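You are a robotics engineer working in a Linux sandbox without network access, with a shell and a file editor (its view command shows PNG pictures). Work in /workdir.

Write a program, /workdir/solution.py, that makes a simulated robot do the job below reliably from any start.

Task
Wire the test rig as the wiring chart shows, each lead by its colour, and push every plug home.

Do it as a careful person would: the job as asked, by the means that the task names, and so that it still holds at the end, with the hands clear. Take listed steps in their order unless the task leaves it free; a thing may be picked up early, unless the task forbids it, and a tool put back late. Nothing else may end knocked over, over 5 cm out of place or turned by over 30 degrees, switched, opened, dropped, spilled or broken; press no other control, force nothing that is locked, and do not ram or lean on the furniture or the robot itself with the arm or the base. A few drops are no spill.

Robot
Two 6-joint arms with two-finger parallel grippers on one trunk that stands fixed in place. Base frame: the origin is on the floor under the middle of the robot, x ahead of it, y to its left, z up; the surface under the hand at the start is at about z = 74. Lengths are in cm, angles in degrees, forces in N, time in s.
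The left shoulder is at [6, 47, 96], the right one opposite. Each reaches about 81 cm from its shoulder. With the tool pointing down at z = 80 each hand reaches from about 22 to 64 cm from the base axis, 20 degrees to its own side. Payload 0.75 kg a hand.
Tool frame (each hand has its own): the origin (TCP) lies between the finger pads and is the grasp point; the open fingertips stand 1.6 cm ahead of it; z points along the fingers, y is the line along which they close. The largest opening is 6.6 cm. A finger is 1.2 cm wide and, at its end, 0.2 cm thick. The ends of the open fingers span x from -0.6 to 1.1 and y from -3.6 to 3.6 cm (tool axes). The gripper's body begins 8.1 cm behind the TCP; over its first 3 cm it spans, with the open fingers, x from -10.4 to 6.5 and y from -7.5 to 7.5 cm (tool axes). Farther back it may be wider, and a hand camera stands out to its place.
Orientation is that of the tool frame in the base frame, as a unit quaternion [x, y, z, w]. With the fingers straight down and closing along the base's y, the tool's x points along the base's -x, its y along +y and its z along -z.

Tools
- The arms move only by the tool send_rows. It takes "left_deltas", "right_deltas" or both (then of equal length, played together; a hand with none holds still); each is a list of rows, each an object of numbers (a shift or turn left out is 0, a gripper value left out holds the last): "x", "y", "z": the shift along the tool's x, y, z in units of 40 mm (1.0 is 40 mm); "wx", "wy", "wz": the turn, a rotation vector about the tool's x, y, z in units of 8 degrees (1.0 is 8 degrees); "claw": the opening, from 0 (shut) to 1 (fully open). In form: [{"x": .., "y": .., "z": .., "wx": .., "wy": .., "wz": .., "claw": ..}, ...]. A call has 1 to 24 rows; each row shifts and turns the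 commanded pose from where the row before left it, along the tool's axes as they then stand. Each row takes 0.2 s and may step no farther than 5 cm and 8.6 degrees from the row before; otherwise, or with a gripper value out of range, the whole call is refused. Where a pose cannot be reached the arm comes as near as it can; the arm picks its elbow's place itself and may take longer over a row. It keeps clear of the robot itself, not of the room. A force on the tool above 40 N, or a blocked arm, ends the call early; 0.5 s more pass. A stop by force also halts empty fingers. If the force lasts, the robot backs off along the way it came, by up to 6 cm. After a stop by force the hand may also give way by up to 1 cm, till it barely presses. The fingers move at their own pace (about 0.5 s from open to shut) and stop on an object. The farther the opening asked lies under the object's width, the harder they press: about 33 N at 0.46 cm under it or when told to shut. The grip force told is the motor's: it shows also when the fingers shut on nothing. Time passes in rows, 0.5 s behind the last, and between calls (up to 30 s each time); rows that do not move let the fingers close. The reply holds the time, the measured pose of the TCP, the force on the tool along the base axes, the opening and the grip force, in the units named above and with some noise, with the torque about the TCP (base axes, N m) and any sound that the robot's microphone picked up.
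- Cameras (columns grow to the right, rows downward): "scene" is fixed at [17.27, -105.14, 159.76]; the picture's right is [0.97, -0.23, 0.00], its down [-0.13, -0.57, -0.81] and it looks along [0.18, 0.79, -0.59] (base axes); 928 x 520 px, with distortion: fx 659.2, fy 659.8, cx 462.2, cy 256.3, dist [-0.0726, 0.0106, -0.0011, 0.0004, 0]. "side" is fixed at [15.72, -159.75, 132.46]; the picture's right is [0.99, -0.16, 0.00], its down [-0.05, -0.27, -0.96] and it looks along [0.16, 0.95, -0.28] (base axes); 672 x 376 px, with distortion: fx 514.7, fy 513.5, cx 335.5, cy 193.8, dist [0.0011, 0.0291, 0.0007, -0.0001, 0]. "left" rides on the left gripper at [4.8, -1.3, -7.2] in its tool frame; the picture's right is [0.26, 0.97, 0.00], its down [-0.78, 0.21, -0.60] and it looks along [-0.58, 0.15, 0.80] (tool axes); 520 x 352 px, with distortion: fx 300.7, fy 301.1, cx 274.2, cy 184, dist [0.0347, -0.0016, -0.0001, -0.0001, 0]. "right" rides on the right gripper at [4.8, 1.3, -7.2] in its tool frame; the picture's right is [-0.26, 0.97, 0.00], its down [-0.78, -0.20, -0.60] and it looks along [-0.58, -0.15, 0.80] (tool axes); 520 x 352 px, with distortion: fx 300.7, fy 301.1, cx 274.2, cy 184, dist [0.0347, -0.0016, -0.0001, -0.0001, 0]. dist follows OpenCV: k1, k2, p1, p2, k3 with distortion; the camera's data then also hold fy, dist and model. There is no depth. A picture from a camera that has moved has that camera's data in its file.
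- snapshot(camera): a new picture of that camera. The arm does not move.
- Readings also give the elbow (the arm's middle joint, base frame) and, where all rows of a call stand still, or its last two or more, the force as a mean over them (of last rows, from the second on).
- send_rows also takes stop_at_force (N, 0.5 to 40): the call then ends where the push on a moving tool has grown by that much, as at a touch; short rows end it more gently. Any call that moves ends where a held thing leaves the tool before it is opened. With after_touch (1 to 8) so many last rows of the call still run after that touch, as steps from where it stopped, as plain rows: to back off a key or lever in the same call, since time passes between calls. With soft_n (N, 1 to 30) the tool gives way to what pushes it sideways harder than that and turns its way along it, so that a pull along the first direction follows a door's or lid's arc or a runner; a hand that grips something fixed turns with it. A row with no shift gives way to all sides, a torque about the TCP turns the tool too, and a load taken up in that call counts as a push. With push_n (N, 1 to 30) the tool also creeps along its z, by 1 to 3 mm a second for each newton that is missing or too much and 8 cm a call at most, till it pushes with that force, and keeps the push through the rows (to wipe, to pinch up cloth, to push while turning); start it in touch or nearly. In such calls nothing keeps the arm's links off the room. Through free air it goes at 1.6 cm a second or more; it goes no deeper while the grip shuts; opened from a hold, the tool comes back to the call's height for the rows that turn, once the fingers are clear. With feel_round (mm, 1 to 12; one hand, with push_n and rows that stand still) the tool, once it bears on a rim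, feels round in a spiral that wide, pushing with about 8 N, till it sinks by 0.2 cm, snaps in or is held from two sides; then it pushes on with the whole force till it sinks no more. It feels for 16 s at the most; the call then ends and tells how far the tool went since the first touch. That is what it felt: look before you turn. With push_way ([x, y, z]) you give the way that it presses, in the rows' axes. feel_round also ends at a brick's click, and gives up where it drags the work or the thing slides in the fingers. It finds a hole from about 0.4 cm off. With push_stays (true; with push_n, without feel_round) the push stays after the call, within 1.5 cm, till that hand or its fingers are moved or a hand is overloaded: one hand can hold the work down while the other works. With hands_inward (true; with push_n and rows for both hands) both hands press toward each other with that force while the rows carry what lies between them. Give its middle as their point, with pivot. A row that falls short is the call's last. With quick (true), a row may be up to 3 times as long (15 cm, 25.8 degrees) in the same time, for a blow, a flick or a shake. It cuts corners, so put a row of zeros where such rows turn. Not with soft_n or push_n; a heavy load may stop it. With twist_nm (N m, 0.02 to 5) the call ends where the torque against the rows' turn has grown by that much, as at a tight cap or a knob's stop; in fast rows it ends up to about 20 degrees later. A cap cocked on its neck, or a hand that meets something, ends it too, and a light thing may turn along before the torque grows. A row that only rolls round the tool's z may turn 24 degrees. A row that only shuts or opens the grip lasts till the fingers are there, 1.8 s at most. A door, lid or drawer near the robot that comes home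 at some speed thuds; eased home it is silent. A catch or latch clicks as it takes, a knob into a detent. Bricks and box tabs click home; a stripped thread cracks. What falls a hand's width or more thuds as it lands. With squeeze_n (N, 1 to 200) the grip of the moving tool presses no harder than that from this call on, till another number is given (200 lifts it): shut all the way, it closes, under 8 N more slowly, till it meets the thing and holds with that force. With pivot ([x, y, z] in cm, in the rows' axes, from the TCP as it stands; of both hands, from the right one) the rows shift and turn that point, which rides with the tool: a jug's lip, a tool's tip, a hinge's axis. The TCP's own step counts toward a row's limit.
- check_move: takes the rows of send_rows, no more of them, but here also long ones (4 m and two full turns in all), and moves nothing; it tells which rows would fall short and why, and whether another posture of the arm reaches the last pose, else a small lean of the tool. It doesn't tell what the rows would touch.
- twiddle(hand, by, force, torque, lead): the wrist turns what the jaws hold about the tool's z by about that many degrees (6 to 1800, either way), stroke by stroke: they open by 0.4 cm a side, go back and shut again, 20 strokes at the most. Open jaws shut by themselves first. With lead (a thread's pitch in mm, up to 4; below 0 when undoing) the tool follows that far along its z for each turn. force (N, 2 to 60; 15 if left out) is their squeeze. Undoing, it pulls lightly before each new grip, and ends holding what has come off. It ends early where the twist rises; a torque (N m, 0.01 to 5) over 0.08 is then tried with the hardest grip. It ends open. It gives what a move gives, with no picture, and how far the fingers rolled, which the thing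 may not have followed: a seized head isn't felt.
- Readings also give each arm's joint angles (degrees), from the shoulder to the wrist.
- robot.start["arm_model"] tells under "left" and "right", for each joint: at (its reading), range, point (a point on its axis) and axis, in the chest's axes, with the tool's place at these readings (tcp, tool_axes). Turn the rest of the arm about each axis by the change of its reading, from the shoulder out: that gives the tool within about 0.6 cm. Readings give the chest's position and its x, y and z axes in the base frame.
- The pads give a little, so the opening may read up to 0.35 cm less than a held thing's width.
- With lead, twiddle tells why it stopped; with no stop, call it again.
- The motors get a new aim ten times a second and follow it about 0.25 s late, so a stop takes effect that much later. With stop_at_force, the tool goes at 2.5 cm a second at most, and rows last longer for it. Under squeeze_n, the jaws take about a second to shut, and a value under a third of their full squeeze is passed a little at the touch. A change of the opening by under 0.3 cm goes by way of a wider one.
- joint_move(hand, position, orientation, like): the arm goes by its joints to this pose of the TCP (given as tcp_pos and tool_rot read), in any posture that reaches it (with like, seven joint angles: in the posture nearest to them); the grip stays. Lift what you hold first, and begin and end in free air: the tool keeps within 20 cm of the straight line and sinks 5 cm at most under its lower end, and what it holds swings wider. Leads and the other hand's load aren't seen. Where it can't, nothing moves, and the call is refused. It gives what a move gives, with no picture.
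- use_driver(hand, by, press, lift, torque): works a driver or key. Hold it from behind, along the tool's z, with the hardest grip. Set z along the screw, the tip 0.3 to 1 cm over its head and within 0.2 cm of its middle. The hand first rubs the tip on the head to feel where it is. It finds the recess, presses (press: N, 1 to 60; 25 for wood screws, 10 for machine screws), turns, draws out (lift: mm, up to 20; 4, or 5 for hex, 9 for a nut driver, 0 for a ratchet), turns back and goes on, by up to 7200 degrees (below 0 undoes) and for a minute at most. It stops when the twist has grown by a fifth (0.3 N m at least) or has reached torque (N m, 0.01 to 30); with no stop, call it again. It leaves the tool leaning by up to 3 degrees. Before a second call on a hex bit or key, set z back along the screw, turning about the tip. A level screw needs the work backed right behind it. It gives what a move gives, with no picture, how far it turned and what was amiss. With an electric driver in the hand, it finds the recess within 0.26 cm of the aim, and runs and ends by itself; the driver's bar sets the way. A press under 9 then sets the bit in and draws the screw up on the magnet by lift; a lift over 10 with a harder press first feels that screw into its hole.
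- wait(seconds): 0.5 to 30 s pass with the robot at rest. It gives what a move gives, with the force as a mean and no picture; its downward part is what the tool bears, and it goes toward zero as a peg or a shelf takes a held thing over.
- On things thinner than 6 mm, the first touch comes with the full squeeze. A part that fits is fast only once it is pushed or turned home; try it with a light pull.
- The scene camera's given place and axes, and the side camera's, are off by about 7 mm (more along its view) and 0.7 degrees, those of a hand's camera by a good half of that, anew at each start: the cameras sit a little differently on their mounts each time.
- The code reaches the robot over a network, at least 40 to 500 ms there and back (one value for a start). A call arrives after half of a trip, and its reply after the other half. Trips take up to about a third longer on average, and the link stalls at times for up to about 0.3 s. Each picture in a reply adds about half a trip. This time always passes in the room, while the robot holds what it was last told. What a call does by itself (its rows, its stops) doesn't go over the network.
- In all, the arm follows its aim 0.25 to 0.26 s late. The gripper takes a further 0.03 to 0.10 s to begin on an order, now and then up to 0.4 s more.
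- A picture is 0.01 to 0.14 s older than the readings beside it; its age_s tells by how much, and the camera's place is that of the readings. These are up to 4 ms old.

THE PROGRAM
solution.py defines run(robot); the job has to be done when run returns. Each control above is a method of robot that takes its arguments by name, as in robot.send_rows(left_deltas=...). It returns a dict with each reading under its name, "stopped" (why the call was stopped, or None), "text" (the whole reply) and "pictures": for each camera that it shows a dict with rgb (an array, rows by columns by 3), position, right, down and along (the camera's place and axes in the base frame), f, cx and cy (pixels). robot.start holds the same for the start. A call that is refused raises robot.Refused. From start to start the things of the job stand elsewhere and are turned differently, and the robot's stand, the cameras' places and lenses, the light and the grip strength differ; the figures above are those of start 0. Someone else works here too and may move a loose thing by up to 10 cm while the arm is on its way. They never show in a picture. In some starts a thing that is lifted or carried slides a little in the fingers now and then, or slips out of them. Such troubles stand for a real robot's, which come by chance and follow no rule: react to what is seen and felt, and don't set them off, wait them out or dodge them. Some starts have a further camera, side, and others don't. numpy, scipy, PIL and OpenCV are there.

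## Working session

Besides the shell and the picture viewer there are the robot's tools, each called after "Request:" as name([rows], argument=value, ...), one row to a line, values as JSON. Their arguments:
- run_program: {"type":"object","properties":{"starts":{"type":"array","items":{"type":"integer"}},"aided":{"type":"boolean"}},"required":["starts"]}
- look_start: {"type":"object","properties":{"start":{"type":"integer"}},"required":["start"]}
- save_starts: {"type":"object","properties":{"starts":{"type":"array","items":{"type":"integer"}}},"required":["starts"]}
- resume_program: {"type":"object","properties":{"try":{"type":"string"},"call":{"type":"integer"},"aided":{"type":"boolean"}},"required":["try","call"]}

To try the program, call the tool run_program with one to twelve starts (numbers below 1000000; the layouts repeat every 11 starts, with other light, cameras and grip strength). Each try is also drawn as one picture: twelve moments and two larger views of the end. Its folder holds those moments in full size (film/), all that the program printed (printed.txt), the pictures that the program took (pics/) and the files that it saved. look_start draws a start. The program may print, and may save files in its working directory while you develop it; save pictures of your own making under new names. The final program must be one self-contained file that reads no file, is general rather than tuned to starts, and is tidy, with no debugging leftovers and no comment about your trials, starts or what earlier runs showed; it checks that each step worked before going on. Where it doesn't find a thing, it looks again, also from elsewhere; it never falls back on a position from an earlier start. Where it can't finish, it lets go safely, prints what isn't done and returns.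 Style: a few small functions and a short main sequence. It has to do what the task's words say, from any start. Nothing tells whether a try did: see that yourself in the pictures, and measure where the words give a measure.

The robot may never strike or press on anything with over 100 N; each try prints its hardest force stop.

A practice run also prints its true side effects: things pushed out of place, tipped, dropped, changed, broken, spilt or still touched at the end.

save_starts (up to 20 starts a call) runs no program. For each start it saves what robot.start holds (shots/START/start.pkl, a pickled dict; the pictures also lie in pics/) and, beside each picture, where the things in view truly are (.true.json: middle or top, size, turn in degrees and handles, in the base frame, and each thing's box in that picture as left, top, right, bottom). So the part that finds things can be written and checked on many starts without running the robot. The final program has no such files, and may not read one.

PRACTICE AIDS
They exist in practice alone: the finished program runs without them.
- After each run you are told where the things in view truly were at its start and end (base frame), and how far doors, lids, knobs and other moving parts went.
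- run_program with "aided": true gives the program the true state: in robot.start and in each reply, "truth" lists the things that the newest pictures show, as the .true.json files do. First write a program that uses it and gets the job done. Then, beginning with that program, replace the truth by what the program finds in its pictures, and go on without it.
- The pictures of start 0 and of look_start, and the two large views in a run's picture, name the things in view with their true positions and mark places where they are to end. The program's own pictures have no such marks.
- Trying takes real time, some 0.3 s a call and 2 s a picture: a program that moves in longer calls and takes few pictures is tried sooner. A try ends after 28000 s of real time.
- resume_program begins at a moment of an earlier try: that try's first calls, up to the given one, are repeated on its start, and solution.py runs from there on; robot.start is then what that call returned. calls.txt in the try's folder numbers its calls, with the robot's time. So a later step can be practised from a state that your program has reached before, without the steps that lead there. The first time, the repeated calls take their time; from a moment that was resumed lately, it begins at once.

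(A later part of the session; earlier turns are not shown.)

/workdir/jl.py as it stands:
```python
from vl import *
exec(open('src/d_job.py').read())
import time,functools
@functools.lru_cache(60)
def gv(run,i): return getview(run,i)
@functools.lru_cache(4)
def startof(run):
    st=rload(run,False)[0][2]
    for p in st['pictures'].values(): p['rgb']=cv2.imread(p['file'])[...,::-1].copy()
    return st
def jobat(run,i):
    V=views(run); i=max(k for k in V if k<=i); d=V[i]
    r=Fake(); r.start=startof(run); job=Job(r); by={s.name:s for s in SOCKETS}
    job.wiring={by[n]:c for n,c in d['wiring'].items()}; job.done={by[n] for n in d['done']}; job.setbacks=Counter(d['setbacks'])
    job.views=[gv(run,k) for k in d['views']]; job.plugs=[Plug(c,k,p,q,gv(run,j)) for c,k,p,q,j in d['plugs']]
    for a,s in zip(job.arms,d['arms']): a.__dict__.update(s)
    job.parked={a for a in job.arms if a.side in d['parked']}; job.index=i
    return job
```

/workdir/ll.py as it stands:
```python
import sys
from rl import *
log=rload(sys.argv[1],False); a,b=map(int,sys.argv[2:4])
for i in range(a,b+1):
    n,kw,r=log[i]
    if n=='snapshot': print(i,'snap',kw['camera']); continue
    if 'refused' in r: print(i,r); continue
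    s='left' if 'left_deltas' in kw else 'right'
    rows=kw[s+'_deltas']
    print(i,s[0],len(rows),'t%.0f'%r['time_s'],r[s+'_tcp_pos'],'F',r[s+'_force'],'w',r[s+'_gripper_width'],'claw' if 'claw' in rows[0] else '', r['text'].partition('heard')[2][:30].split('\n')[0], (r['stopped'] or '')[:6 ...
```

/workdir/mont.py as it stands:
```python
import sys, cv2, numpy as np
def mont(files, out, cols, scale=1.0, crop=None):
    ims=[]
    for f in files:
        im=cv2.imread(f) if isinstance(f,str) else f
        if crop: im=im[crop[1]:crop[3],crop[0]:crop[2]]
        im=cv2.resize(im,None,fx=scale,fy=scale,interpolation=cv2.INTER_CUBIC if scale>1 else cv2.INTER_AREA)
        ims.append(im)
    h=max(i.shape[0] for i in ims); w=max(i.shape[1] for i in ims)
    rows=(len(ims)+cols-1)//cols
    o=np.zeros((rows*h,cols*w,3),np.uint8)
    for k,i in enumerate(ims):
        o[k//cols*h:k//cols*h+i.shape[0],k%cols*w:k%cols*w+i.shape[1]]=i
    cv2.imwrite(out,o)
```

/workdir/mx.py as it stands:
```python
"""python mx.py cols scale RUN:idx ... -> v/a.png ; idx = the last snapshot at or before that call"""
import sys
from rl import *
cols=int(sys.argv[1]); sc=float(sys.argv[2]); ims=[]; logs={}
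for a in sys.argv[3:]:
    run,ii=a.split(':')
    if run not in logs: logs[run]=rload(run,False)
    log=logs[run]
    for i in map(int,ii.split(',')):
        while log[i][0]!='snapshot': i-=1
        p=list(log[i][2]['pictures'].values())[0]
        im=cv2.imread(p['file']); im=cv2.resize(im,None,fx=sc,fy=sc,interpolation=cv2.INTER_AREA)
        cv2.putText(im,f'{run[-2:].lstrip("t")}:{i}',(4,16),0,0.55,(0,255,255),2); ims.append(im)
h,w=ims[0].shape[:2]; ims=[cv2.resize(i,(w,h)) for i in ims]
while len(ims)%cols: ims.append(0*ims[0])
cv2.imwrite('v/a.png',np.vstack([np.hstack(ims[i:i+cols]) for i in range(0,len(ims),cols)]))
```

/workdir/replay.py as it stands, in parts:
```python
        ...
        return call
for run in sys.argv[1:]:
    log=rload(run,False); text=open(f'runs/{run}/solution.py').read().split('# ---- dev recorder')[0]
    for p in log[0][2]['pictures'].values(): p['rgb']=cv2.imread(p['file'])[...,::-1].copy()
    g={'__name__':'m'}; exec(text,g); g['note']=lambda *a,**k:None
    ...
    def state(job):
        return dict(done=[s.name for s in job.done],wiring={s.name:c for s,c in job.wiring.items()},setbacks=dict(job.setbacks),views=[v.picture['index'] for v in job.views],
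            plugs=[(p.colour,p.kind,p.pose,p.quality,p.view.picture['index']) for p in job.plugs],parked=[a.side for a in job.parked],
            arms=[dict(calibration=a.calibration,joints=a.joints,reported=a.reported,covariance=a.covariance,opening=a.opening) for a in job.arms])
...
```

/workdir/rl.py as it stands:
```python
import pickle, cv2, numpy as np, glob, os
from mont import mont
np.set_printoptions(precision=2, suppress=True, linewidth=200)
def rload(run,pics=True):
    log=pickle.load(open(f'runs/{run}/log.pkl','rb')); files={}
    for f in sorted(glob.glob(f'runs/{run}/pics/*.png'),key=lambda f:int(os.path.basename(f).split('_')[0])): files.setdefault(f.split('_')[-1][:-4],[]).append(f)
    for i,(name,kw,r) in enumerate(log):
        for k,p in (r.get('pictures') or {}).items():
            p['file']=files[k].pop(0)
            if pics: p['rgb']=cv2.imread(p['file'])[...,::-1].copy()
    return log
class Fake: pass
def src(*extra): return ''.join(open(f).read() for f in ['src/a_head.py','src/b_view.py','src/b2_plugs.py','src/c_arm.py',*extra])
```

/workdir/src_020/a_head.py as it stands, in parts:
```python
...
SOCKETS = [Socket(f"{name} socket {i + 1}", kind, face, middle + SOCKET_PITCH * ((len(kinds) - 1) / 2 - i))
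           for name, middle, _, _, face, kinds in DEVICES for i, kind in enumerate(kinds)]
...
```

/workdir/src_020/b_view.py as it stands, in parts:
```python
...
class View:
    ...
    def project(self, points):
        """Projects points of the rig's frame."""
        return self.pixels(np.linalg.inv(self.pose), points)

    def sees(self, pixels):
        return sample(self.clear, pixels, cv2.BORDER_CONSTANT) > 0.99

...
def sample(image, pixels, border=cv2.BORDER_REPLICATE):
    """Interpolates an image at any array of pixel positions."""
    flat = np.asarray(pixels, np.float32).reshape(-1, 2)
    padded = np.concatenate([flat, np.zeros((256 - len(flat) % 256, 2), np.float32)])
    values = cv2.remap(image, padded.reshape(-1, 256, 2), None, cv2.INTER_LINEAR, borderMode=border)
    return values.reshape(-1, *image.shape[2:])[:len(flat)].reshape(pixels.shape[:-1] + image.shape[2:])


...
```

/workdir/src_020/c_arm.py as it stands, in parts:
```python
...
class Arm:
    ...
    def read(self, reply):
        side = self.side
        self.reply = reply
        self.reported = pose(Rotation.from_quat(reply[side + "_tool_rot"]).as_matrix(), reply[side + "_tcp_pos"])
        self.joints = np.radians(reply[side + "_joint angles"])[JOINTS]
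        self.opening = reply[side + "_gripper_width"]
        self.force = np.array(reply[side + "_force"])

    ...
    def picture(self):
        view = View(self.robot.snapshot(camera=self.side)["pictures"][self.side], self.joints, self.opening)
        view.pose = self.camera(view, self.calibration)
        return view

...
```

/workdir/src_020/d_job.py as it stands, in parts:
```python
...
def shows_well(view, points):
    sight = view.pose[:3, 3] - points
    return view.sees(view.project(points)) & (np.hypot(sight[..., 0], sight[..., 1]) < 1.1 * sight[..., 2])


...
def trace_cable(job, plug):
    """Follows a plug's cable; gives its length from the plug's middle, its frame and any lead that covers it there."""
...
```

View /workdir/v/a.png

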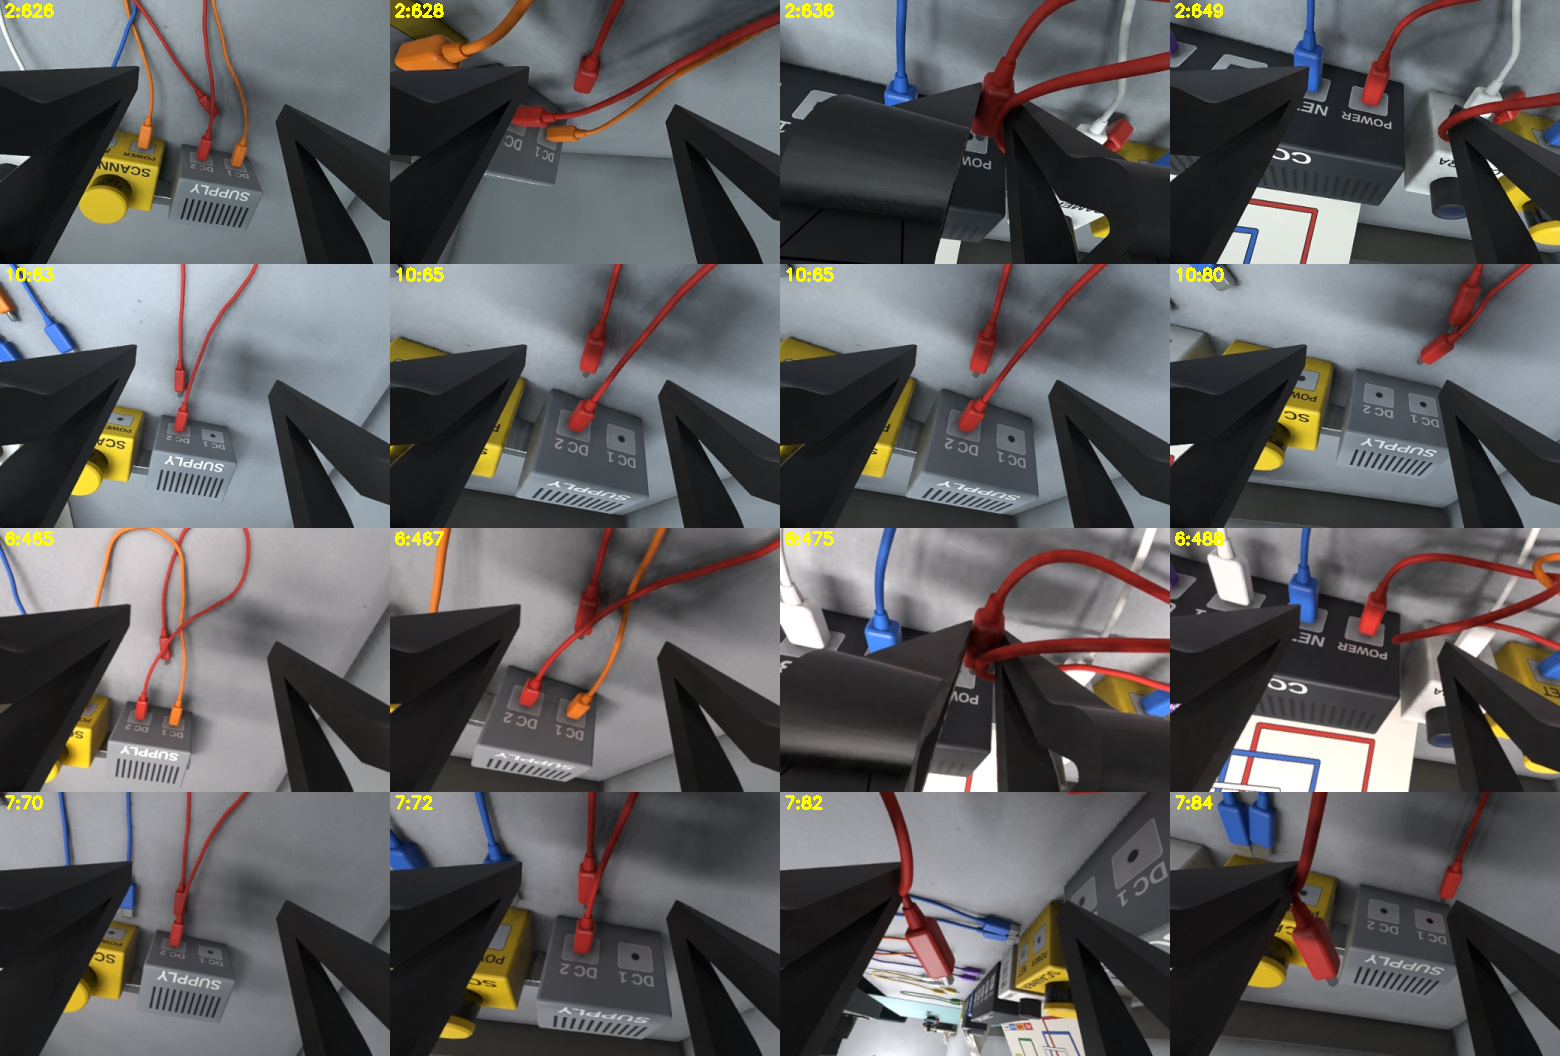

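```bash
cd /workdir && python mx.py 4 0.75 020_start2:312,315,317,327 020_start8:332,334,346,348 020_start5:356,358,371,377 020_start8:523,544,557,559; python ll.py 020_start2 318 326;  python ll.py 020_start8 335 340; python ll.py 020_start8 349 355
```

```text
318 r 2 t443 [51.86, 0.09, 79.83] F [-6.4, -5.4, 3.8] w 2.88 claw  
319 r 4 t445 [51.69, -0.17, 78.07] F [0.8, 0.5, 3.8] w 2.88   
320 r 3 t446 [51.31, 0.2, 76.66] F [-6.6, -8.4, 3.6] w 2.88   
321 r 3 t447 [51.61, 0.3, 76.06] F [-3.0, -1.9, 3.6] w 2.88   
322 r 1 t449 [51.49, 0.25, 75.76] F [-8.1, -8.7, 3.2] w 1.71 claw  
323 r 10 t450 [48.86, -1.19, 77.15] F [-2.7, -3.1, 0.0] w 1.7   stopped in row 5 (right hand): the force on the tool passed 
324 r 1 t451 [49.0, -1.18, 77.29] F [-2.4, -3.4, -0.1] w 3.07 claw  
325 r 3 t452 [48.04, -1.66, 79.22] F [9.2, 10.5, -4.4] w 3.07   
326 r 3 t453 [46.05, -1.71, 82.01] F [7.0, 10.0, -4.1] w 6.55 claw  
335 l 2 t453 [45.86, 34.02, 79.91] F [-5.7, 1.5, 1.9] w 2.68 claw  
336 l 3 t454 [46.19, 34.46, 78.33] F [2.2, -2.2, 4.4] w 2.68   
337 l 2 t455 [46.31, 34.5, 77.36] F [-0.1, -1.9, 9.5] w 2.68   
338 l 4 t457 [46.44, 34.44, 77.2] F [-7.3, 1.1, 9.1] w 2.74   stopped in row 4 (left hand): the force on the tool passed i
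339 l 1 t458 [46.35, 34.05, 77.28] F [-5.2, 0.4, 4.4] w 4.09 claw  
340 l 3 t459 [45.05, 34.45, 79.22] F [5.5, -1.7, -4.7] w 4.14   
349 l 3 t472 [46.62, 34.23, 80.23] F [0.8, 0.3, 2.2] w 2.68 claw  
350 l 2 t473 [46.74, 34.08, 78.95] F [-5.5, 2.3, 3.9] w 2.71   
351 l 3 t474 [47.04, 33.98, 77.81] F [-7.6, 1.2, 8.3] w 2.72   
352 l 4 t476 [47.24, 34.1, 77.48] F [-18.1, 4.2, 23.7] w 2.79   
353 l 1 t477 [47.31, 34.26, 77.07] F [-3.6, 1.3, 9.3] w 4.2 claw  
354 l 3 t478 [45.29, 34.4, 78.64] F [4.2, -2.8, -5.9] w 4.19  : pop 
355 l 3 t479 [43.1, 34.37, 81.46] F [4.5, -2.4, -5.7] w 6.59 claw  
```

View /workdir/v/a.png

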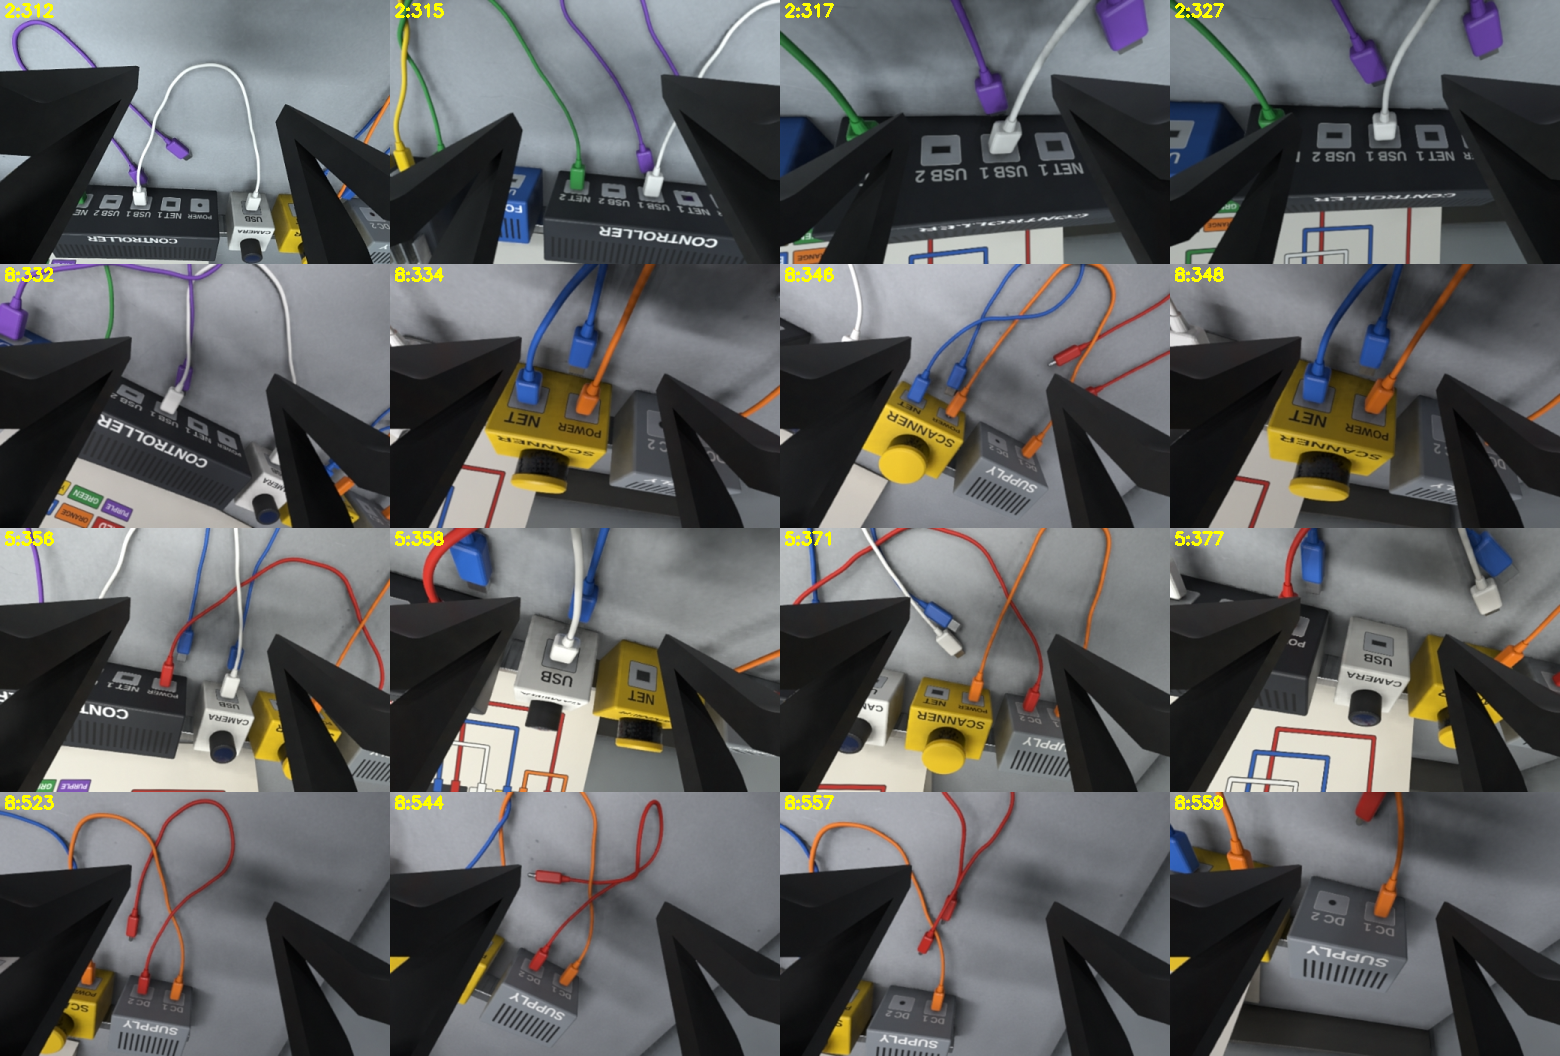

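```bash
cd /workdir && cat /tmp/r1.log; awk '$1>=795 && $1<=935' runs/020_start10/notes.txt | grep -v -E "regret|PLAN" | cut -c1-150 | head -60;  python mx.py 4 0.75 020_start10:798,812,814,816,820,826,835,846
```

```text
Traceback (most recent call last):
  File "/workdir/replay.py", line 36, in <module>
    pickle.dump(out,open(f'runs/{run}/views.pkl','wb')); print(run,rp.i,len(log),len(out))
    ~~~~~~~~~~~^^^^^^^^^^^^^^^^^^^^^^^^^^^^^^^^^^^^^^^^
_pickle.PicklingError: Can't pickle <class 'm.Socket'>: import of module 'm' failed
798 DO left (-14.80 2 False) True False 3.29 blue [-1.35 23.2   0.71] 72.79 0.10
802 down [ 0.02 -0.13  0.4 ] [-0.7  0.9  9.3]
804 grip 0.17 0.60 [ 0.5 -0.6  8.6]
804 back
805 lay [-2.74 13.89] -5.48 [-18.  29.] 80.00
814 seat SUPPLY socket 1 31 0.70 0.99 [ 0.01 -0.09  0.03] 1.06 20.07
814 seat SUPPLY socket 2 39 0.91 0.99 [0.01 0.   0.01] 2.44 19.37
816 seat SCANNER socket 1 31 0.76 0.99 [-0.01 -0.04  0.04] 1.07 20.14
818 seat CAMERA socket 1 47 1.00 0.99 [-0.21 -0.    0.04] 4.46 19.95
820 seat CONTROLLER socket 1 37 0.84 0.99 [-0.11  0.04  0.03] -3.61 20.54
822 seat CONTROLLER socket 3 47 1.00 0.99 [-0.16 -0.04  0.04] -0.16 20.24
825 seat CONTROLLER socket 5 34 0.74 0.95 [-0.03  0.01  0.03] -0.10 18.37
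825 seat FORCE socket 1 14 0.37 0.88 [-0.12  0.21 -0.04] 1.05 19.62
827 seat DRIVE socket 1 33 0.73 0.92 [ 0.01 -0.02  0.01] -0.25 19.60
827 seat FORCE socket 1 13 0.33 0.89 [-0.06  0.26 -0.  ] 4.47 18.36
829 seat DRIVE socket 2 32 0.80 0.99 [0.04 0.03 0.05] 1.16 16.72
829 seat FORCE socket 1 15 0.37 0.91 [-0.12  0.26 -0.  ] -0.26 18.92
831 seat CONTROLLER socket 5 33 0.73 0.96 [-0.02  0.01 -0.05] 0.23 15.27
831 seat FORCE socket 1 11 0.28 0.79 [-0.11  0.18 -0.04] 2.38 18.85
833 seat STOP socket 1 18 0.44 0.99 [ 0.05 -0.03  0.01] -2.08 18.52
835 seat STOP socket 1 29 0.72 0.99 [0.05 0.01 0.04] -0.87 18.47
835 gaps [-0.01 -0.01  0.01  0.13  0.11  0.08  0.02  0.25 -0.01 -0.04 -0.05]
839 PRESS FORCE socket 1 0.25 0.00
848 depth 0.40 False
852 depth 0.47 [ 0.87 -0.07 -3.65  0.06 -0.04 -0.  ]
852 DO left (-0.40 16 False) False False 2.62 blue [-8.28 15.49  0.69] -6.36 -0.04
856 down [ 0.24 -0.08  0.12] [-4.4  4.3  4.1]
857 grip 1.30 1.60 [-1.3  1.4  2.6]
857 back
858 lay [-11.95  16.28] -6.27 [-13.5   9.5] 20.00
859 ROLL 1.30
865 POP
871 seat SUPPLY socket 1 38 0.88 0.99 [-0.01 -0.03  0.01] 4.13 19.12
873 seat SUPPLY socket 1 27 0.63 0.99 [-0.   -0.07 -0.  ] 0.68 19.04
873 seat SUPPLY socket 2 42 0.95 0.99 [-0.17 -0.11  0.01] 5.19 19.48
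875 seat SUPPLY socket 1 32 0.73 0.99 [-0.06 -0.07  0.03] 0.26 19.21
875 seat SUPPLY socket 2 39 0.89 0.99 [-0.14 -0.09 -0.01] 5.12 19.56
877 seat SUPPLY socket 2 41 0.93 0.99 [-0.14 -0.06 -0.02] 5.68 19.43
879 seat SCANNER socket 1 38 0.97 0.99 [-0.12 -0.06  0.05] 4.88 20.13
879 seat SUPPLY socket 1 37 0.84 0.99 [-0.13 -0.08  0.11] 0.41 18.17
879 seat SUPPLY socket 2 35 0.81 0.99 [-0.14 -0.08 -0.01] 2.94 18.92
881 seat SCANNER socket 1 33 0.89 0.99 [-0.09 -0.07  0.03] 4.59 19.68
881 seat SUPPLY socket 1 42 0.98 0.99 [-0.16 -0.08  0.11] 0.88 17.89
883 seat SCANNER socket 1 36 0.90 0.99 [-0.06 -0.02  0.  ] 4.88 19.55
883 GONE CONTROLLER socket 1
885 seat SUPPLY socket 2 43 1.00 0.99 [-0.26 -0.08  0.08] 2.47 17.67
887 seat SUPPLY socket 2 43 1.00 0.99 [-0.25 -0.07  0.07] 2.47 17.59
889 seat SUPPLY socket 2 42 0.98 0.99 [-0.2  -0.06  0.07] 2.29 17.49
894 seat CONTROLLER socket 5 32 0.71 0.94 [-0.05 -0.02  0.01] -0.40 17.83
896 seat DRIVE socket 2 30 0.75 0.99 [0.01 0.02 0.03] 1.76 19.05
896 seat DRIVE socket 1 33 0.73 0.95 [-0.01  0.02 -0.01] -0.62 18.35
898 seat STOP socket 1 18 0.44 0.99 [ 0.05 -0.03  0.01] -2.32 18.83
900 seat STOP socket 1 29 0.72 0.99 [-0.04  0.02  0.08] -1.15 18.62
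900 gaps [ 0.16  0.2   0.06  0.25  0.25  0.05  0.01 -0.01  0.04]
905 PRESS SUPPLY socket 2 0.20 0.00
909 seat SCANNER socket 1 33 0.82 0.99 [-0.03 -0.08  0.01] 4.86 21.40
909 seat SUPPLY socket 1 33 0.77 0.99 [-0.1 -0.1  0.1] 0.20 20.27
913 PRESS CAMERA socket 1 0.25 0.01
923 PRESS CONTROLLER socket 3 0.25 0.00
931 survey re(-2,36,-160)? re(-8,12,-35)? bl(-19,13,-78) wh(-0,-3,-1)? missing 6
```

View /workdir/v/a.png

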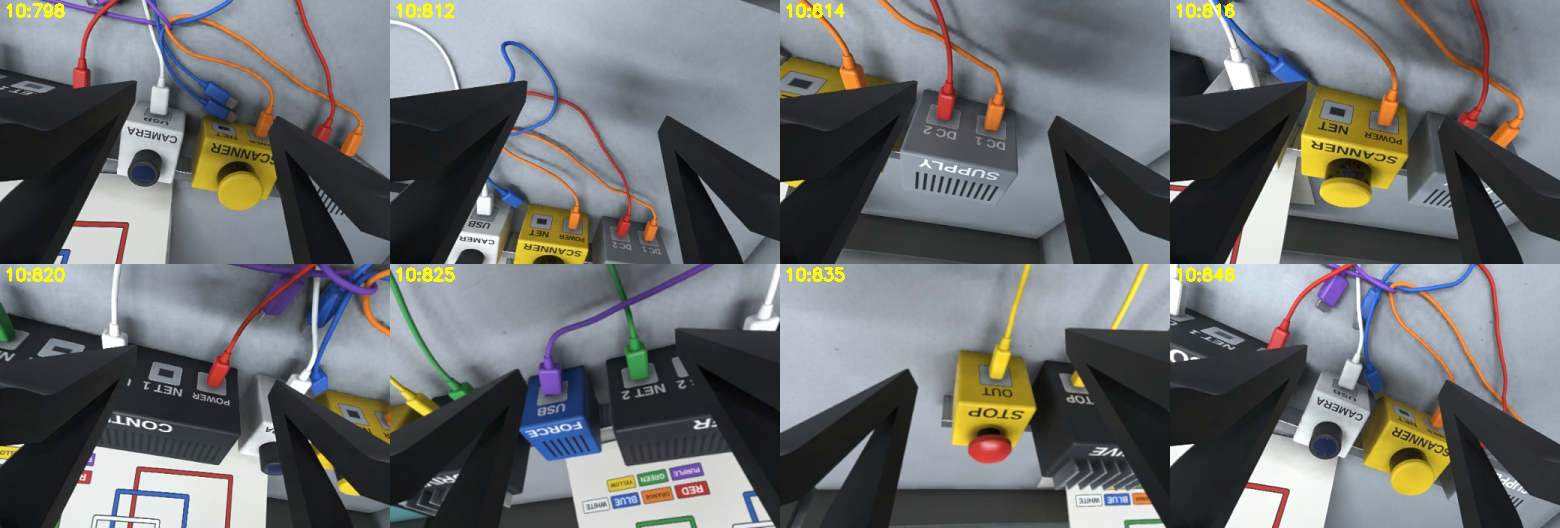

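```bash
cd /workdir && python ll.py 020_start10 835 843; python ll.py 020_start10 900 914; python ll.py 020_start10 540 543;  python ll.py 020_start10 535 540; sed -i 's/setbacks=dict(job.setbacks)/setbacks={getattr(k,"name",k):v for k,v in job.setbacks.items()}/' replay.py
```

```text
835 snap right
836 r 8 t1306 [52.05, -15.32, 82.46] F [-7.0, -6.4, 0.6] w 2.88 claw  
837 r 4 t1307 [53.42, -15.1, 79.67] F [-8.2, -5.3, 1.3] w 2.88   
838 r 3 t1308 [53.34, -15.08, 78.97] F [-0.1, 1.4, 9.0] w 2.88   
839 r 1 t1309 [53.04, -14.84, 78.72] F [-5.9, -2.4, 6.5] w 0.0 claw  
840 r 1 t1311 [53.02, -14.79, 78.74] F [-0.6, -1.2, 1.6] w 1.35 claw  
841 r 3 t1312 [52.54, -15.21, 80.94] F [8.8, 7.5, -3.2] w 1.41   
842 r 3 t1314 [50.59, -15.26, 83.8] F [8.9, 6.6, -2.4] w 6.59 claw  
843 snap right
900 snap right
901 r 8 t1389 [31.1, -36.77, 96.29] F [6.1, 2.7, -0.8] w 6.59   
902 l 5 t1390 [46.85, 28.38, 85.26] F [9.0, -4.1, -2.9] w 2.41 claw  
903 l 15 t1392 [48.04, 30.03, 85.18] F [-2.7, 1.3, 2.0] w 2.41   
904 l 14 t1393 [48.98, 31.69, 83.82] F [0.6, 0.4, 3.2] w 2.41   
905 l 1 t1394 [49.0, 31.71, 83.75] F [0.0, 0.1, 3.0] w 0.0 claw  
906 l 1 t1395 [48.98, 31.67, 83.75] F [-0.2, -1.0, 1.8] w 1.41 claw  
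907 l 3 t1396 [47.99, 32.32, 86.03] F [6.6, -2.5, -3.5] w 1.41   
908 l 4 t1398 [46.59, 32.39, 88.03] F [8.0, -2.7, -3.2] w 6.59 claw  
909 snap left
910 l 6 t1400 [46.55, 32.42, 88.03] F [2.4, 0.0, -2.1] w 2.86 claw  
911 l 23 t1401 [46.55, 31.99, 88.14] F [-3.6, 2.0, 0.9] w 2.86   
912 l 23 t1402 [46.7, 31.9, 88.08] F [-4.7, 2.2, 0.6] w 2.86   
913 l 1 t1403 [46.83, 31.83, 88.13] F [-3.2, 0.4, 0.9] w 0.01 claw  
914 l 1 t1404 [46.85, 31.84, 88.14] F [-4.7, 2.2, 1.0] w 1.4 claw  
540 r 10 t861 [31.15, -36.47, 95.75] F [6.5, 2.7, 0.1] w 6.59   
541 l 7 t863 [42.27, 26.57, 91.74] F [-6.2, 4.8, -0.8] w 6.58 claw  
542 snap left
543 l 9 t867 [47.67, 21.16, 81.49] F [-0.7, -0.6, 1.6] w 6.58 claw  
535 r 1 t854 [52.83, -14.87, 78.38] F [-9.6, -4.5, 6.1] w 1.7   
536 r 1 t855 [52.88, -14.86, 78.43] F [1.4, 0.7, 0.9] w 3.1 claw  
537 r 3 t857 [51.12, -15.12, 79.92] F [5.4, 6.1, -4.7] w 3.1   
538 r 3 t858 [49.25, -15.33, 82.9] F [5.7, 5.8, -4.9] w 6.59 claw  
539 snap right
540 r 10 t861 [31.15, -36.47, 95.75] F [6.5, 2.7, 0.1] w 6.59   
```

```bash
cd /workdir && python - <<'E'
from rl import *
log=rload('020_start10',False)
print(log[0][2]['arm_model']['left']['range'])
for i in list(range(856,866))+list(range(869,916,2)):
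    n,kw,r=log[i]
    if n=='send_rows' and 'left_deltas' in kw: print(i,len(kw['left_deltas']),r['left_joint angles'],r['left_tcp_pos'],r['text'].split('\n')[0][:150])
E
```

```text
[[-175.0, 175.0], [-104.0, 70.0], [0.0, 0.0], [2.0, 178.0], [-175.0, 175.0], [-105.0, 126.0], [-175.0, 175.0]]
856 4 [41.8, 39.2, 0.0, 93.2, -20.0, 34.1, 42.7] [46.52, 15.94, 76.35] time_s: 1335.6
857 1 [41.8, 39.2, 0.0, 93.1, -20.7, 33.6, 43.5] [46.7, 15.88, 76.41] time_s: 1336.6
858 6 [44.3, 34.0, 0.0, 102.4, -22.6, 31.0, 47.5] [42.59, 16.79, 76.83] time_s: 1338.5
859 7 [50.0, 42.1, 0.0, 85.5, -25.4, 48.3, 79.7] [43.41, 12.33, 77.18] time_s: 1341.0
860 11 [41.8, 37.2, 0.0, 123.3, -14.8, -36.1, 79.6] [40.54, 12.05, 76.61] time_s: 1344.3
861 1 [41.9, 37.2, 0.0, 123.1, -14.9, -36.6, 79.7] [40.62, 11.88, 76.84] time_s: 1345.4
862 3 [41.9, 32.9, 0.0, 128.8, -15.0, -37.8, 79.5] [38.77, 13.32, 78.19] time_s: 1346.6
863 4 [43.1, 25.9, 0.0, 133.0, -12.4, -36.0, 77.8] [37.7, 13.92, 81.42] time_s: 1348.1
864 12 [41.4, 15.7, 0.0, 121.9, -114.6, -11.2, 173.5] [38.3, 13.89, 85.58] time_s: 1350.1
903 15 [20.7, 20.3, 0.0, 105.6, -175.6, -39.6, 175.6] [48.04, 30.03, 85.18] time_s: 1391.6
905 1 [18.5, 22.0, 0.0, 106.2, -175.7, -36.5, 175.6] [49.0, 31.71, 83.75] time_s: 1394.2
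907 3 [17.9, 18.1, 0.0, 107.3, -175.4, -40.2, 175.4] [47.99, 32.32, 86.03] time_s: 1396.2
911 23 [18.8, 13.6, 0.0, 109.5, -175.3, -41.8, 175.4] [46.55, 31.99, 88.14] time_s: 1401.2
913 1 [19.0, 13.9, 0.0, 109.2, -175.4, -41.2, 175.5] [46.83, 31.83, 88.13] time_s: 1403.1
915 3 [18.2, 10.0, 0.0, 108.8, -175.1, -45.2, 175.0] [46.38, 32.49, 90.89] time_s: 1405.5
```

```bash
cd /workdir && cp solution.py sol_020.py && cat > solution.py <<'E'
import numpy as np
from scipy.spatial.transform import Rotation
def run(robot):
    def show(tag,r): print(tag,r['left_tcp_pos'],r['left_tool_rot'],r['left_force'],r['left_torque'],r['left_gripper_width'],r['stopped'],r['text'].partition('heard')[2][:40]); return r
    r=show('start',robot.start)
    R=Rotation.from_quat(r['left_tool_rot']).as_matrix(); way=(R.T@[1,0,0]).tolist()
    for n,f in ((6,15),(6,20),(6,25)):
        r=show('soft',robot.send_rows(left_deltas=[{}]*n,push_n=f,push_way=way,soft_n=1.5))
        if 'snap' in r['text']: print(r['text']); break
E
python - <<'E'
from rl import *
import numpy as np
J=[]
for s in (0,3,4,5,6,8,9):
    log=rload(f'020_start{s}',False)
    for n,kw,r in log[1:]:
        if n=='send_rows' and 'refused' not in r:
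            k='left' if 'left_deltas' in kw else 'right'
            J.append(r[k+'_joint angles'])
J=np.array(J); print(np.percentile(J,[0,0.5,5,50,95,99.5,100],axis=0).round())
E
```

```text
[[ -13.  -30.    0.   20. -106.   14.  -84.]
 [  -7.  -27.    0.   28.  -64.   15.  -61.]
 [   7.    0.    0.   42.  -35.   22.   -9.]
 [  39.   34.    0.   95.  -12.   45.   44.]
 [  58.   62.    0.  128.    7.   79.   96.]
 [  68.   66.    0.  140.   23.  104.  148.]
 [  77.   67.    0.  154.   74.  112.  175.]]
```

Request:
resume_program(try="020_start7", call=196)

```text
start 7: the program ran to its end; ended at 331 s after 3 calls; force stops 2, the hardest at 65 N; side effects: rig red lead a is still touched; rig orange lead b is still touched; rig red lead is still touched; picture: runs/021_start7/film.png
truly, at the start (base frame, cm): red lead middle [35.5, 49.0, 74.3]; red plug middle [48.0, 48.0, 74.6], turned -109.0 degrees; red plug middle [46.0, 42.1, 74.6], turned -109.0 degrees; orange lead middle [29.0, 13.9, 74.3]; orange plug middle [38.4, 22.8, 74.6], turned -59.0 degrees; orange plug middle [40.5, 17.3, 74.7], turned -59.0 degrees; blue lead middle [34.7, 31.8, 74.3]; blue plug middle [46.7, 36.0, 74.7], turned -85.0 degrees; blue plug middle [47.2, 29.8, 74.7], turned -85.0 degrees; white lead middle [27.4, -8.0, 74.3]; white plug middle [38.2, -1.6, 74.6], turned -74.0 degrees; white plug middle [39.9, -7.6, 74.6], turned -74.0 degrees; purple lead middle [35.0, 8.2, 74.4]; purple plug middle [47.2, 10.9, 74.6], turned -89.0 degrees; purple plug middle [47.2, 4.9, 74.6], turned -93.0 degrees; green lead middle [35.8, -35.1, 74.3]
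truly, at the end (base frame, cm): red lead middle [37.4, 36.2, 77.1]; red plug middle [49.7, 34.4, 80.9], turned 2.0 degrees; red plug middle [45.1, 33.8, 74.6], turned -52.0 degrees; orange lead middle [36.9, 39.9, 75.4]; orange plug middle [48.8, 46.7, 77.1], turned -91.0 degrees; orange plug middle [48.6, 35.3, 77.3], turned -92.0 degrees; blue lead middle [34.8, 30.3, 74.3]; blue plug middle [46.9, 31.5, 74.7], turned -95.0 degrees; blue plug middle [47.2, 29.7, 74.7], turned -85.0 degrees; white lead middle [29.9, -14.4, 74.4]; white plug middle [38.3, -1.7, 74.6], turned -61.0 degrees; white plug middle [43.6, -20.8, 74.8], turned -86.0 degrees; purple lead middle [37.1, 26.6, 74.6]; purple plug middle [43.9, 16.9, 74.6], turned -157.0 degrees; purple plug middle [39.6, 13.9, 74.6], turned -158.0 degrees; green lead middle [35.8, -35.1, 74.3]
start [48.24, 34.63, 78.65] [0.062, 0.987, 0.038, 0.145] [-26.9, 5.4, 5.2] [0.13, -0.17, -0.19] 1.21 None 
soft [48.27, 34.64, 78.65] [0.063, 0.987, 0.037, 0.145] [-25.8, 3.8, 4.6] [0.15, -0.19, -0.21] 1.21 None 
soft [48.42, 34.67, 78.65] [0.067, 0.987, 0.037, 0.144] [-27.5, 3.2, 2.5] [0.09, -0.47, -0.25] 1.21 None 
soft [48.45, 34.75, 78.66] [0.079, 0.987, 0.041, 0.136] [-5.9, 1.8, 5.8] [-0.05, -0.92, -0.2] 1.21 stopped in row 5 (left hand): the force on the tool passed its limit at 40 N (the readings are from after the stop); the commanded pose is now the measured one
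```

```bash
cd /workdir && cp sol_020.py solution.py && python - <<'E'
import re
import numpy as np
for s in range(11):
    L=open(f'runs/020_start{s}/notes.txt').read().split('\n')
    for k,l in enumerate(L):
        t=l.split(' ',2)
        if len(t)<3 or not t[0].isdigit() or int(t[0])>760: continue
        if t[1]=='DO': last=t[2].replace('False','F').replace('True','T')
        if t[1]=='down':
            v=[float(x) for x in re.findall(r'-?\d+\.?\d*',t[2])]
            if v[2]>0.3 or v[5]>8 or v[2]<-0.2 or abs(v[1])>0.35: print(s,t[0],last[:75],'|',t[2],'|',L[k+1][4:24])
E
python ll.py 020_start4 529 536
```

```text
0 262 left (-0.40 16 F) F F 1.76 purple [-5.91 -1.03  0.58] -20.87 -0.54 | [ 0.26 -0.22  0.31] [-5.6  5.5  2.5] | grip 1.71 1.80 [-5.8
0 306 right (-0.40 16 F) T T 0.00 green [ -6.8  -42.82   0.67] -0.43 -0.96 | [-0.21 -0.06 -0.21] [-1.2 -1.4  4.9] | grip 1.50 1.60 [ 1. 
1 251 left (-0.40 35 F) T T 0.40 white [-14.75 -13.91   0.84] -80.21 5.86 | [ 0.25 -0.18  0.42] [-4.7  7.7  2.9] | grip 1.68 1.80 [-6.4
1 276 right (0.10 26 F) T T 0.30 purple [-8.77  3.25  0.6 ] 16.15 4.29 | [ 0.71 -0.07  0.52] [ -6.5 -11.3   7.9] | MISHAP a finger came
1 377 right (0.10 26 F) T T 3.50 purple [-10.21   2.48   0.6 ] 45.50 5.95 | [0.1  0.34 0.35] [-1.4 -0.8  2. ] | grip 1.67 1.80 [-2.8
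1 615 right (-4.80 2 F) T F 2.69 green [-0.51 -8.49  0.7 ] 1.41 -0.04 | [0.34 0.36 0.37] [4.2 4.8 1.9] | grip 0.10 0.60 [-4.2
2 321 right (-0.80 31 F) T T 1.41 purple [-2.99 -0.77  0.61] 20.92 -1.89 | [0.06 0.33 0.34] [-3.  -1.9  3.6] | grip 1.71 1.80 [-8.1
2 490 right (0.10 16 F) T F 1.80 white [-16.93  -1.5    0.62] 51.49 0.62 | [0.09 0.26 0.89] [-3.8 -4.8 13.2] | MISHAP a finger came
2 505 left (-3.30 2 F) T F 3.62 blue [-2.35 32.41  0.7 ] -14.20 -0.08 | [-0.05 -0.11  0.05] [ 0.3  0.  10.7] | grip 0.22 0.60 [ 3.1
2 545 left (-0.40 39 F) T T 0.00 blue [-4.   26.31  0.69] 6.52 -0.72 | [ 0.28 -0.14  0.59] [-12.4   5.5  17.7] | MISHAP a finger came
2 555 left (-8.80 2 F) T F 2.93 blue [-3.65 26.2   0.71] 14.07 0.02 | [-0.05  0.04  0.03] [1.4 0.4 8.1] | grip 0.23 0.60 [ 1.8
2 570 left (-0.40 16 F) F F 2.64 blue [-10.08  14.81   0.7 ] -0.00 -1.06 | [0.05 0.26 0.16] [-0.9  1.9  9.1] | grip 1.50 1.60 [-2.8
2 729 left (-0.40 31 F) T T 2.40 white [-13.31   0.21   0.56] 27.63 -0.39 | [ 0.28 -0.35  0.43] [-5.5  9.9  3.1] | grip 1.68 1.80 [-1.7
3 113 left (-0.40 16 F) T T 0.00 orange [-6.12 12.7   0.66] -37.68 0.23 | [-0.07  0.21 -0.22] [0.  0.7 2.7] | grip 1.18 1.30 [ 2.3
3 212 left (-0.40 26 F) T T 0.00 white [ -2.67 -13.55   0.57] -39.66 1.01 | [ 0.46 -0.35  0.88] [-4.9  6.3  2.1] | MISHAP a finger came
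3 331 right (-0.40 16 F) T T 0.40 purple [-11.98  -0.8    0.58] 33.91 -1.86 | [-0.03 -0.27 -0.1 ] [-3.1 -4.8  8.2] | grip 1.70 1.80 [-2.8
4 554 left (-0.40 31 F) T T 1.50 white [ -8.39 -17.29   0.62] -46.42 -1.31 | [-0.04 -0.31  0.33] [-6.5 12.2  3.1] | grip 1.65 1.80 [-5.6
5 69 right (-0.40 16 F) T T 0.00 yellow [ -8.23 -17.99   0.61] 35.87 -0.20 | [0.34 0.33 0.38] [-3.2 -3.8  3.6] | rip 1.10 1.20 [-2.1 
5 543 right (-4.80 2 F) T F 2.69 green [ -6.45 -36.25   0.7 ] -23.62 -0.01 | [ 0.12 -0.02  0.26] [-4.2 -2.5 15.1] | grip 0.28 0.60 [2.7 
6 86 right (-0.40 16 F) T T 0.00 yellow [-14.12 -26.9    0.6 ] 4.11 -0.14 | [-0.22 -0.2  -0.05] [-2.4 -1.   8.3] | rip 1.08 1.20 [-2.  
6 148 left (-0.40 21 F) T T 0.00 white [ -8.1  -10.05   0.55] -25.77 1.33 | [ 0.2  -0.27  0.48] [-9.5 12.6  3.1] | grip 1.67 1.80 [-9. 
6 249 right (-11.80 2 F) T F 4.00 green [ -2.85 -30.66   0.7 ] 15.29 -0.08 | [-0.05  0.09  0.1 ] [-7.4 -4.4 10.7] | grip 0.37 0.60 [-4.6
7 459 left (-5.80 2 F) T F 2.75 red [-10.63  22.57   1.7 ] 77.14 25.54 | [-0.04  0.03  0.22] [-2.8  1.5  9. ] | grip 0.28 0.60 [-2.7
8 226 right (-0.40 16 F) T T 1.06 yellow [ -6.01 -22.81   0.6 ] 16.25 -0.13 | [ 0.14 -0.09  0.12] [-3.5 -4.  15.6] | grip 1.08 1.20 [-1.8
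8 352 left (-0.40 35 F) T T 1.56 blue [-4.06 27.33  0.71] 6.05 0.10 | [0.35 0.05 0.89] [-18.1   4.2  23.7] | MISHAP a finger came
9 189 right (-0.40 16 F) T F 0.80 white [-13.31  -5.61   0.57] 21.26 -1.44 | [-0.12 -0.21 -0.24] [-0.8 -2.   2.9] | grip 1.70 1.80 [-2.6
9 231 left (-0.40 31 F) T T 0.00 white [-11.43  -9.66   0.57] -59.26 -1.64 | [ 0.37 -0.21  0.42] [-2.5  4.2  2.6] | grip 1.72 1.80 [-6.3
10 88 left (-0.40 16 F) T T 0.00 orange [-10.06  15.45   0.68] 31.13 -0.54 | [ 0.12 -0.39  0.16] [-3.3  3.5  2.9] | rip 1.20 1.30 [-3.  
10 407 left (-0.40 16 F) T F 0.80 purple [-13.27   9.56   0.59] -59.21 -0.21 | [-0.1   0.02 -0.25] [-0.1  0.8  5.3] | grip 1.69 1.80 [0.9 
10 548 left (-0.40 16 F) F F 5.58 purple [-5.52 22.75  0.61] 29.91 -0.20 | [ 0.31 -0.23  1.  ] [-13.6   6.2  22.4] | MISHAP a finger came
10 560 left (-0.40 16 F) F F 2.89 purple [-5.63 22.92  0.93] 32.21 -1.10 | [-0.   -0.27  0.62] [-5.3  1.6 12. ] | MISHAP a finger came
10 574 left (-0.40 16 F) T F 3.92 purple [-5.7  22.94  0.93] 31.80 -0.99 | [ 0.35 -0.7   0.54] [-4.1  2.5  7.4] | MISHAP a finger came
10 619 left (-0.40 42 F) T T 0.40 red [-4.6  39.48  0.66] -19.35 0.81 | [0.39 0.19 0.37] [-1.1  0.3  6.7] | grip 1.42 1.30 [-2.5
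10 699 left (-0.40 16 F) T T 0.20 orange [-11.05  33.15   0.67] 8.79 -1.26 | [-0.27  0.05 -0.21] [0.  0.4 7.9] | grip 1.20 1.30 [-2.3
10 752 left (-0.40 16 F) F F 1.88 red [-6.3  32.39  0.66] -1.23 -0.39 | [ 0.5  -0.16  0.8 ] [-1.9  0.3 16.4] | MISHAP a finger came
529 snap left
530 l 2 t693 [38.98, -8.76, 80.76] F [-8.3, 16.0, 0.6] w 2.91 claw  
531 l 4 t694 [38.3, -8.34, 78.38] F [2.1, -3.7, 2.3] w 2.91   
532 l 3 t695 [38.64, -8.83, 77.59] F [-1.0, 1.4, 2.9] w 2.91   
533 l 4 t696 [38.77, -8.47, 76.25] F [-3.4, 6.5, 4.6] w 2.89   
534 l 1 t698 [39.46, -8.21, 76.39] F [-1.0, 3.2, -0.1] w 0.44 claw  stopped in row 1 (left hand): the force on the tool passed i
535 l 1 t698 [39.29, -8.33, 76.38] F [-1.2, 5.1, 0.0] w 1.77 claw  
536 l 3 t700 [38.51, -7.93, 78.33] F [8.1, -16.5, -3.8] w 1.77   
```

```bash
cd /workdir && python - <<'E'
s=open('replay.py').read()
s=s.replace("for run in sys.argv[1:]:\n    log=rload(run,False);","for run in sys.argv[1:]:\n    run,_,lim=run.partition(':')\n    log=rload(run,False)[:int(lim or 900)];")
open('replay.py','w').write(s)
E
(python replay.py 020_start0:500 020_start2:700 020_start4:660 020_start6:560 020_start8:700 020_start10:600 > /tmp/r1.log 2>&1 &); python replay.py 020_start1:620 020_start3:500 020_start5:630 020_start7:240 020_start9:530; cat /tmp/r1.log; cat top.py
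```

```text
ended IndexError('list index out of range')
020_start1 620 620 113
ended IndexError('list index out of range')
020_start3 500 500 91
ended IndexError('list index out of range')
020_start5 630 630 115
ended IndexError('list index out of range')
020_start7 240 240 48
ended IndexError('list index out of range')
020_start9 530 530 90
import pickle,cv2,numpy as np,sys
from mont import mont
ims=[]
for s in range(11):
    st=pickle.load(open(f'shots/{s}/start.pkl','rb')); p=st['pictures']['scene']
    ys,xs=np.meshgrid(np.arange(62,-62,-.25),np.arange(66,8,-.25))
    P=np.dstack([xs,ys,74.2+0*xs])-p['position']; R=np.array([p['right'],p['down'],p['along']])
    c=P@R.T; f=c[...,:2]/c[...,2:]; r=(f**2).sum(-1,keepdims=True); k=p.get('dist',[0,0])
    uv=f*(1+k[0]*r+k[1]*r*r)*(p['f'],p.get('fy',p['f']))+(p['cx'],p['cy'])
    im=cv2.remap(p['rgb'][...,::-1].copy(),uv.astype(np.float32),None,cv2.INTER_CUBIC)
    for x in (20,40,60): cv2.line(im,(0,int((66-x)*4)),(12,int((66-x)*4)),(0,255,255),1)
    cv2.putText(im,str(s),(15,18),0,.6,(0,255,255),2); ims.append(im)
mont(ims,'v/a.png',3,1.0)
```

```bash
cd /workdir && sleep 120; cat /tmp/r1.log; cat >> jl.py <<'E'

def mosaic(job,s=6,xr=(2,-32),yr=(52,-48)):
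    ys,xs=np.meshgrid(np.arange(yr[0],yr[1],-1/s),np.arange(xr[0],xr[1],-1/s)); P=np.dstack([xs,ys,0.4+0*xs])
    im=np.zeros(P.shape,np.uint8); want=np.ones(xs.shape,bool)
    for v in job.views:
        m=want&shows_well(v,P); im[m]=sample(v.picture['rgb'],v.project(P[m]))[:,::-1]; want&=~m
    for v in job.views:
        m=want&v.sees(v.project(P)); im[m]=0.5*sample(v.picture['rgb'],v.project(P[m]))[:,::-1]; want&=~m
    px=lambda p:(int((yr[0]-p[1])*s),int((xr[0]-p[0])*s))
    for k in SOCKETS: cv2.circle(im,px((0.8,k.y)),5,BGR[job.wiring[k]],-1 if k in job.done else 1)
    return im,px
BGR=dict(red=(0,0,255),orange=(0,140,255),yellow=(0,255,255),green=(0,200,0),blue=(255,80,0),purple=(255,0,160),white=(255,255,255))
def first_plan(run):
    for l in open(f'runs/{run}/notes.txt'):
        t=l.split()
        if t[1]=='PLAN': return int(t[0])
E
cat > t7.py <<'E'
from jl import *
ims=[]
for s in range(11):
    run=f'020_start{s}'; job=jobat(run,first_plan(run)); im,px=mosaic(job,7.5)
    for p in job.plugs:
        for l,f,c in trace_cable(job,p):
            cv2.circle(im,px(f[:3,3]),3 if c else 0,BGR[c] if c else (0,0,0),1 if c else -1)
    cv2.putText(im,str(s),(5,18),0,.6,(0,255,255),2); ims.append(im)
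mont(ims,'v/a.png',2,1)
E
python t7.py
```

```text
Traceback (most recent call last):
  File "/workdir/t7.py", line 4, in <module>
    run=f'020_start{s}'; job=jobat(run,first_plan(run)); im,px=mosaic(job,7.5)
                             ~~~~~^^^^^^^^^^^^^^^^^^^^^
  File "/workdir/jl.py", line 12, in jobat
    V=views(run); i=max(k for k in V if k<=i); d=V[i]
  File "/workdir/vl.py", line 7, in views
    if run not in _c: _c[run]=pickle.load(open(f'runs/{run}/views.pkl','rb'))
                              ~~~~~~~~~~~^^^^^^^^^^^^^^^^^^^^^^^^^^^^^^^^^^^^
EOFError: Ran out of input
```

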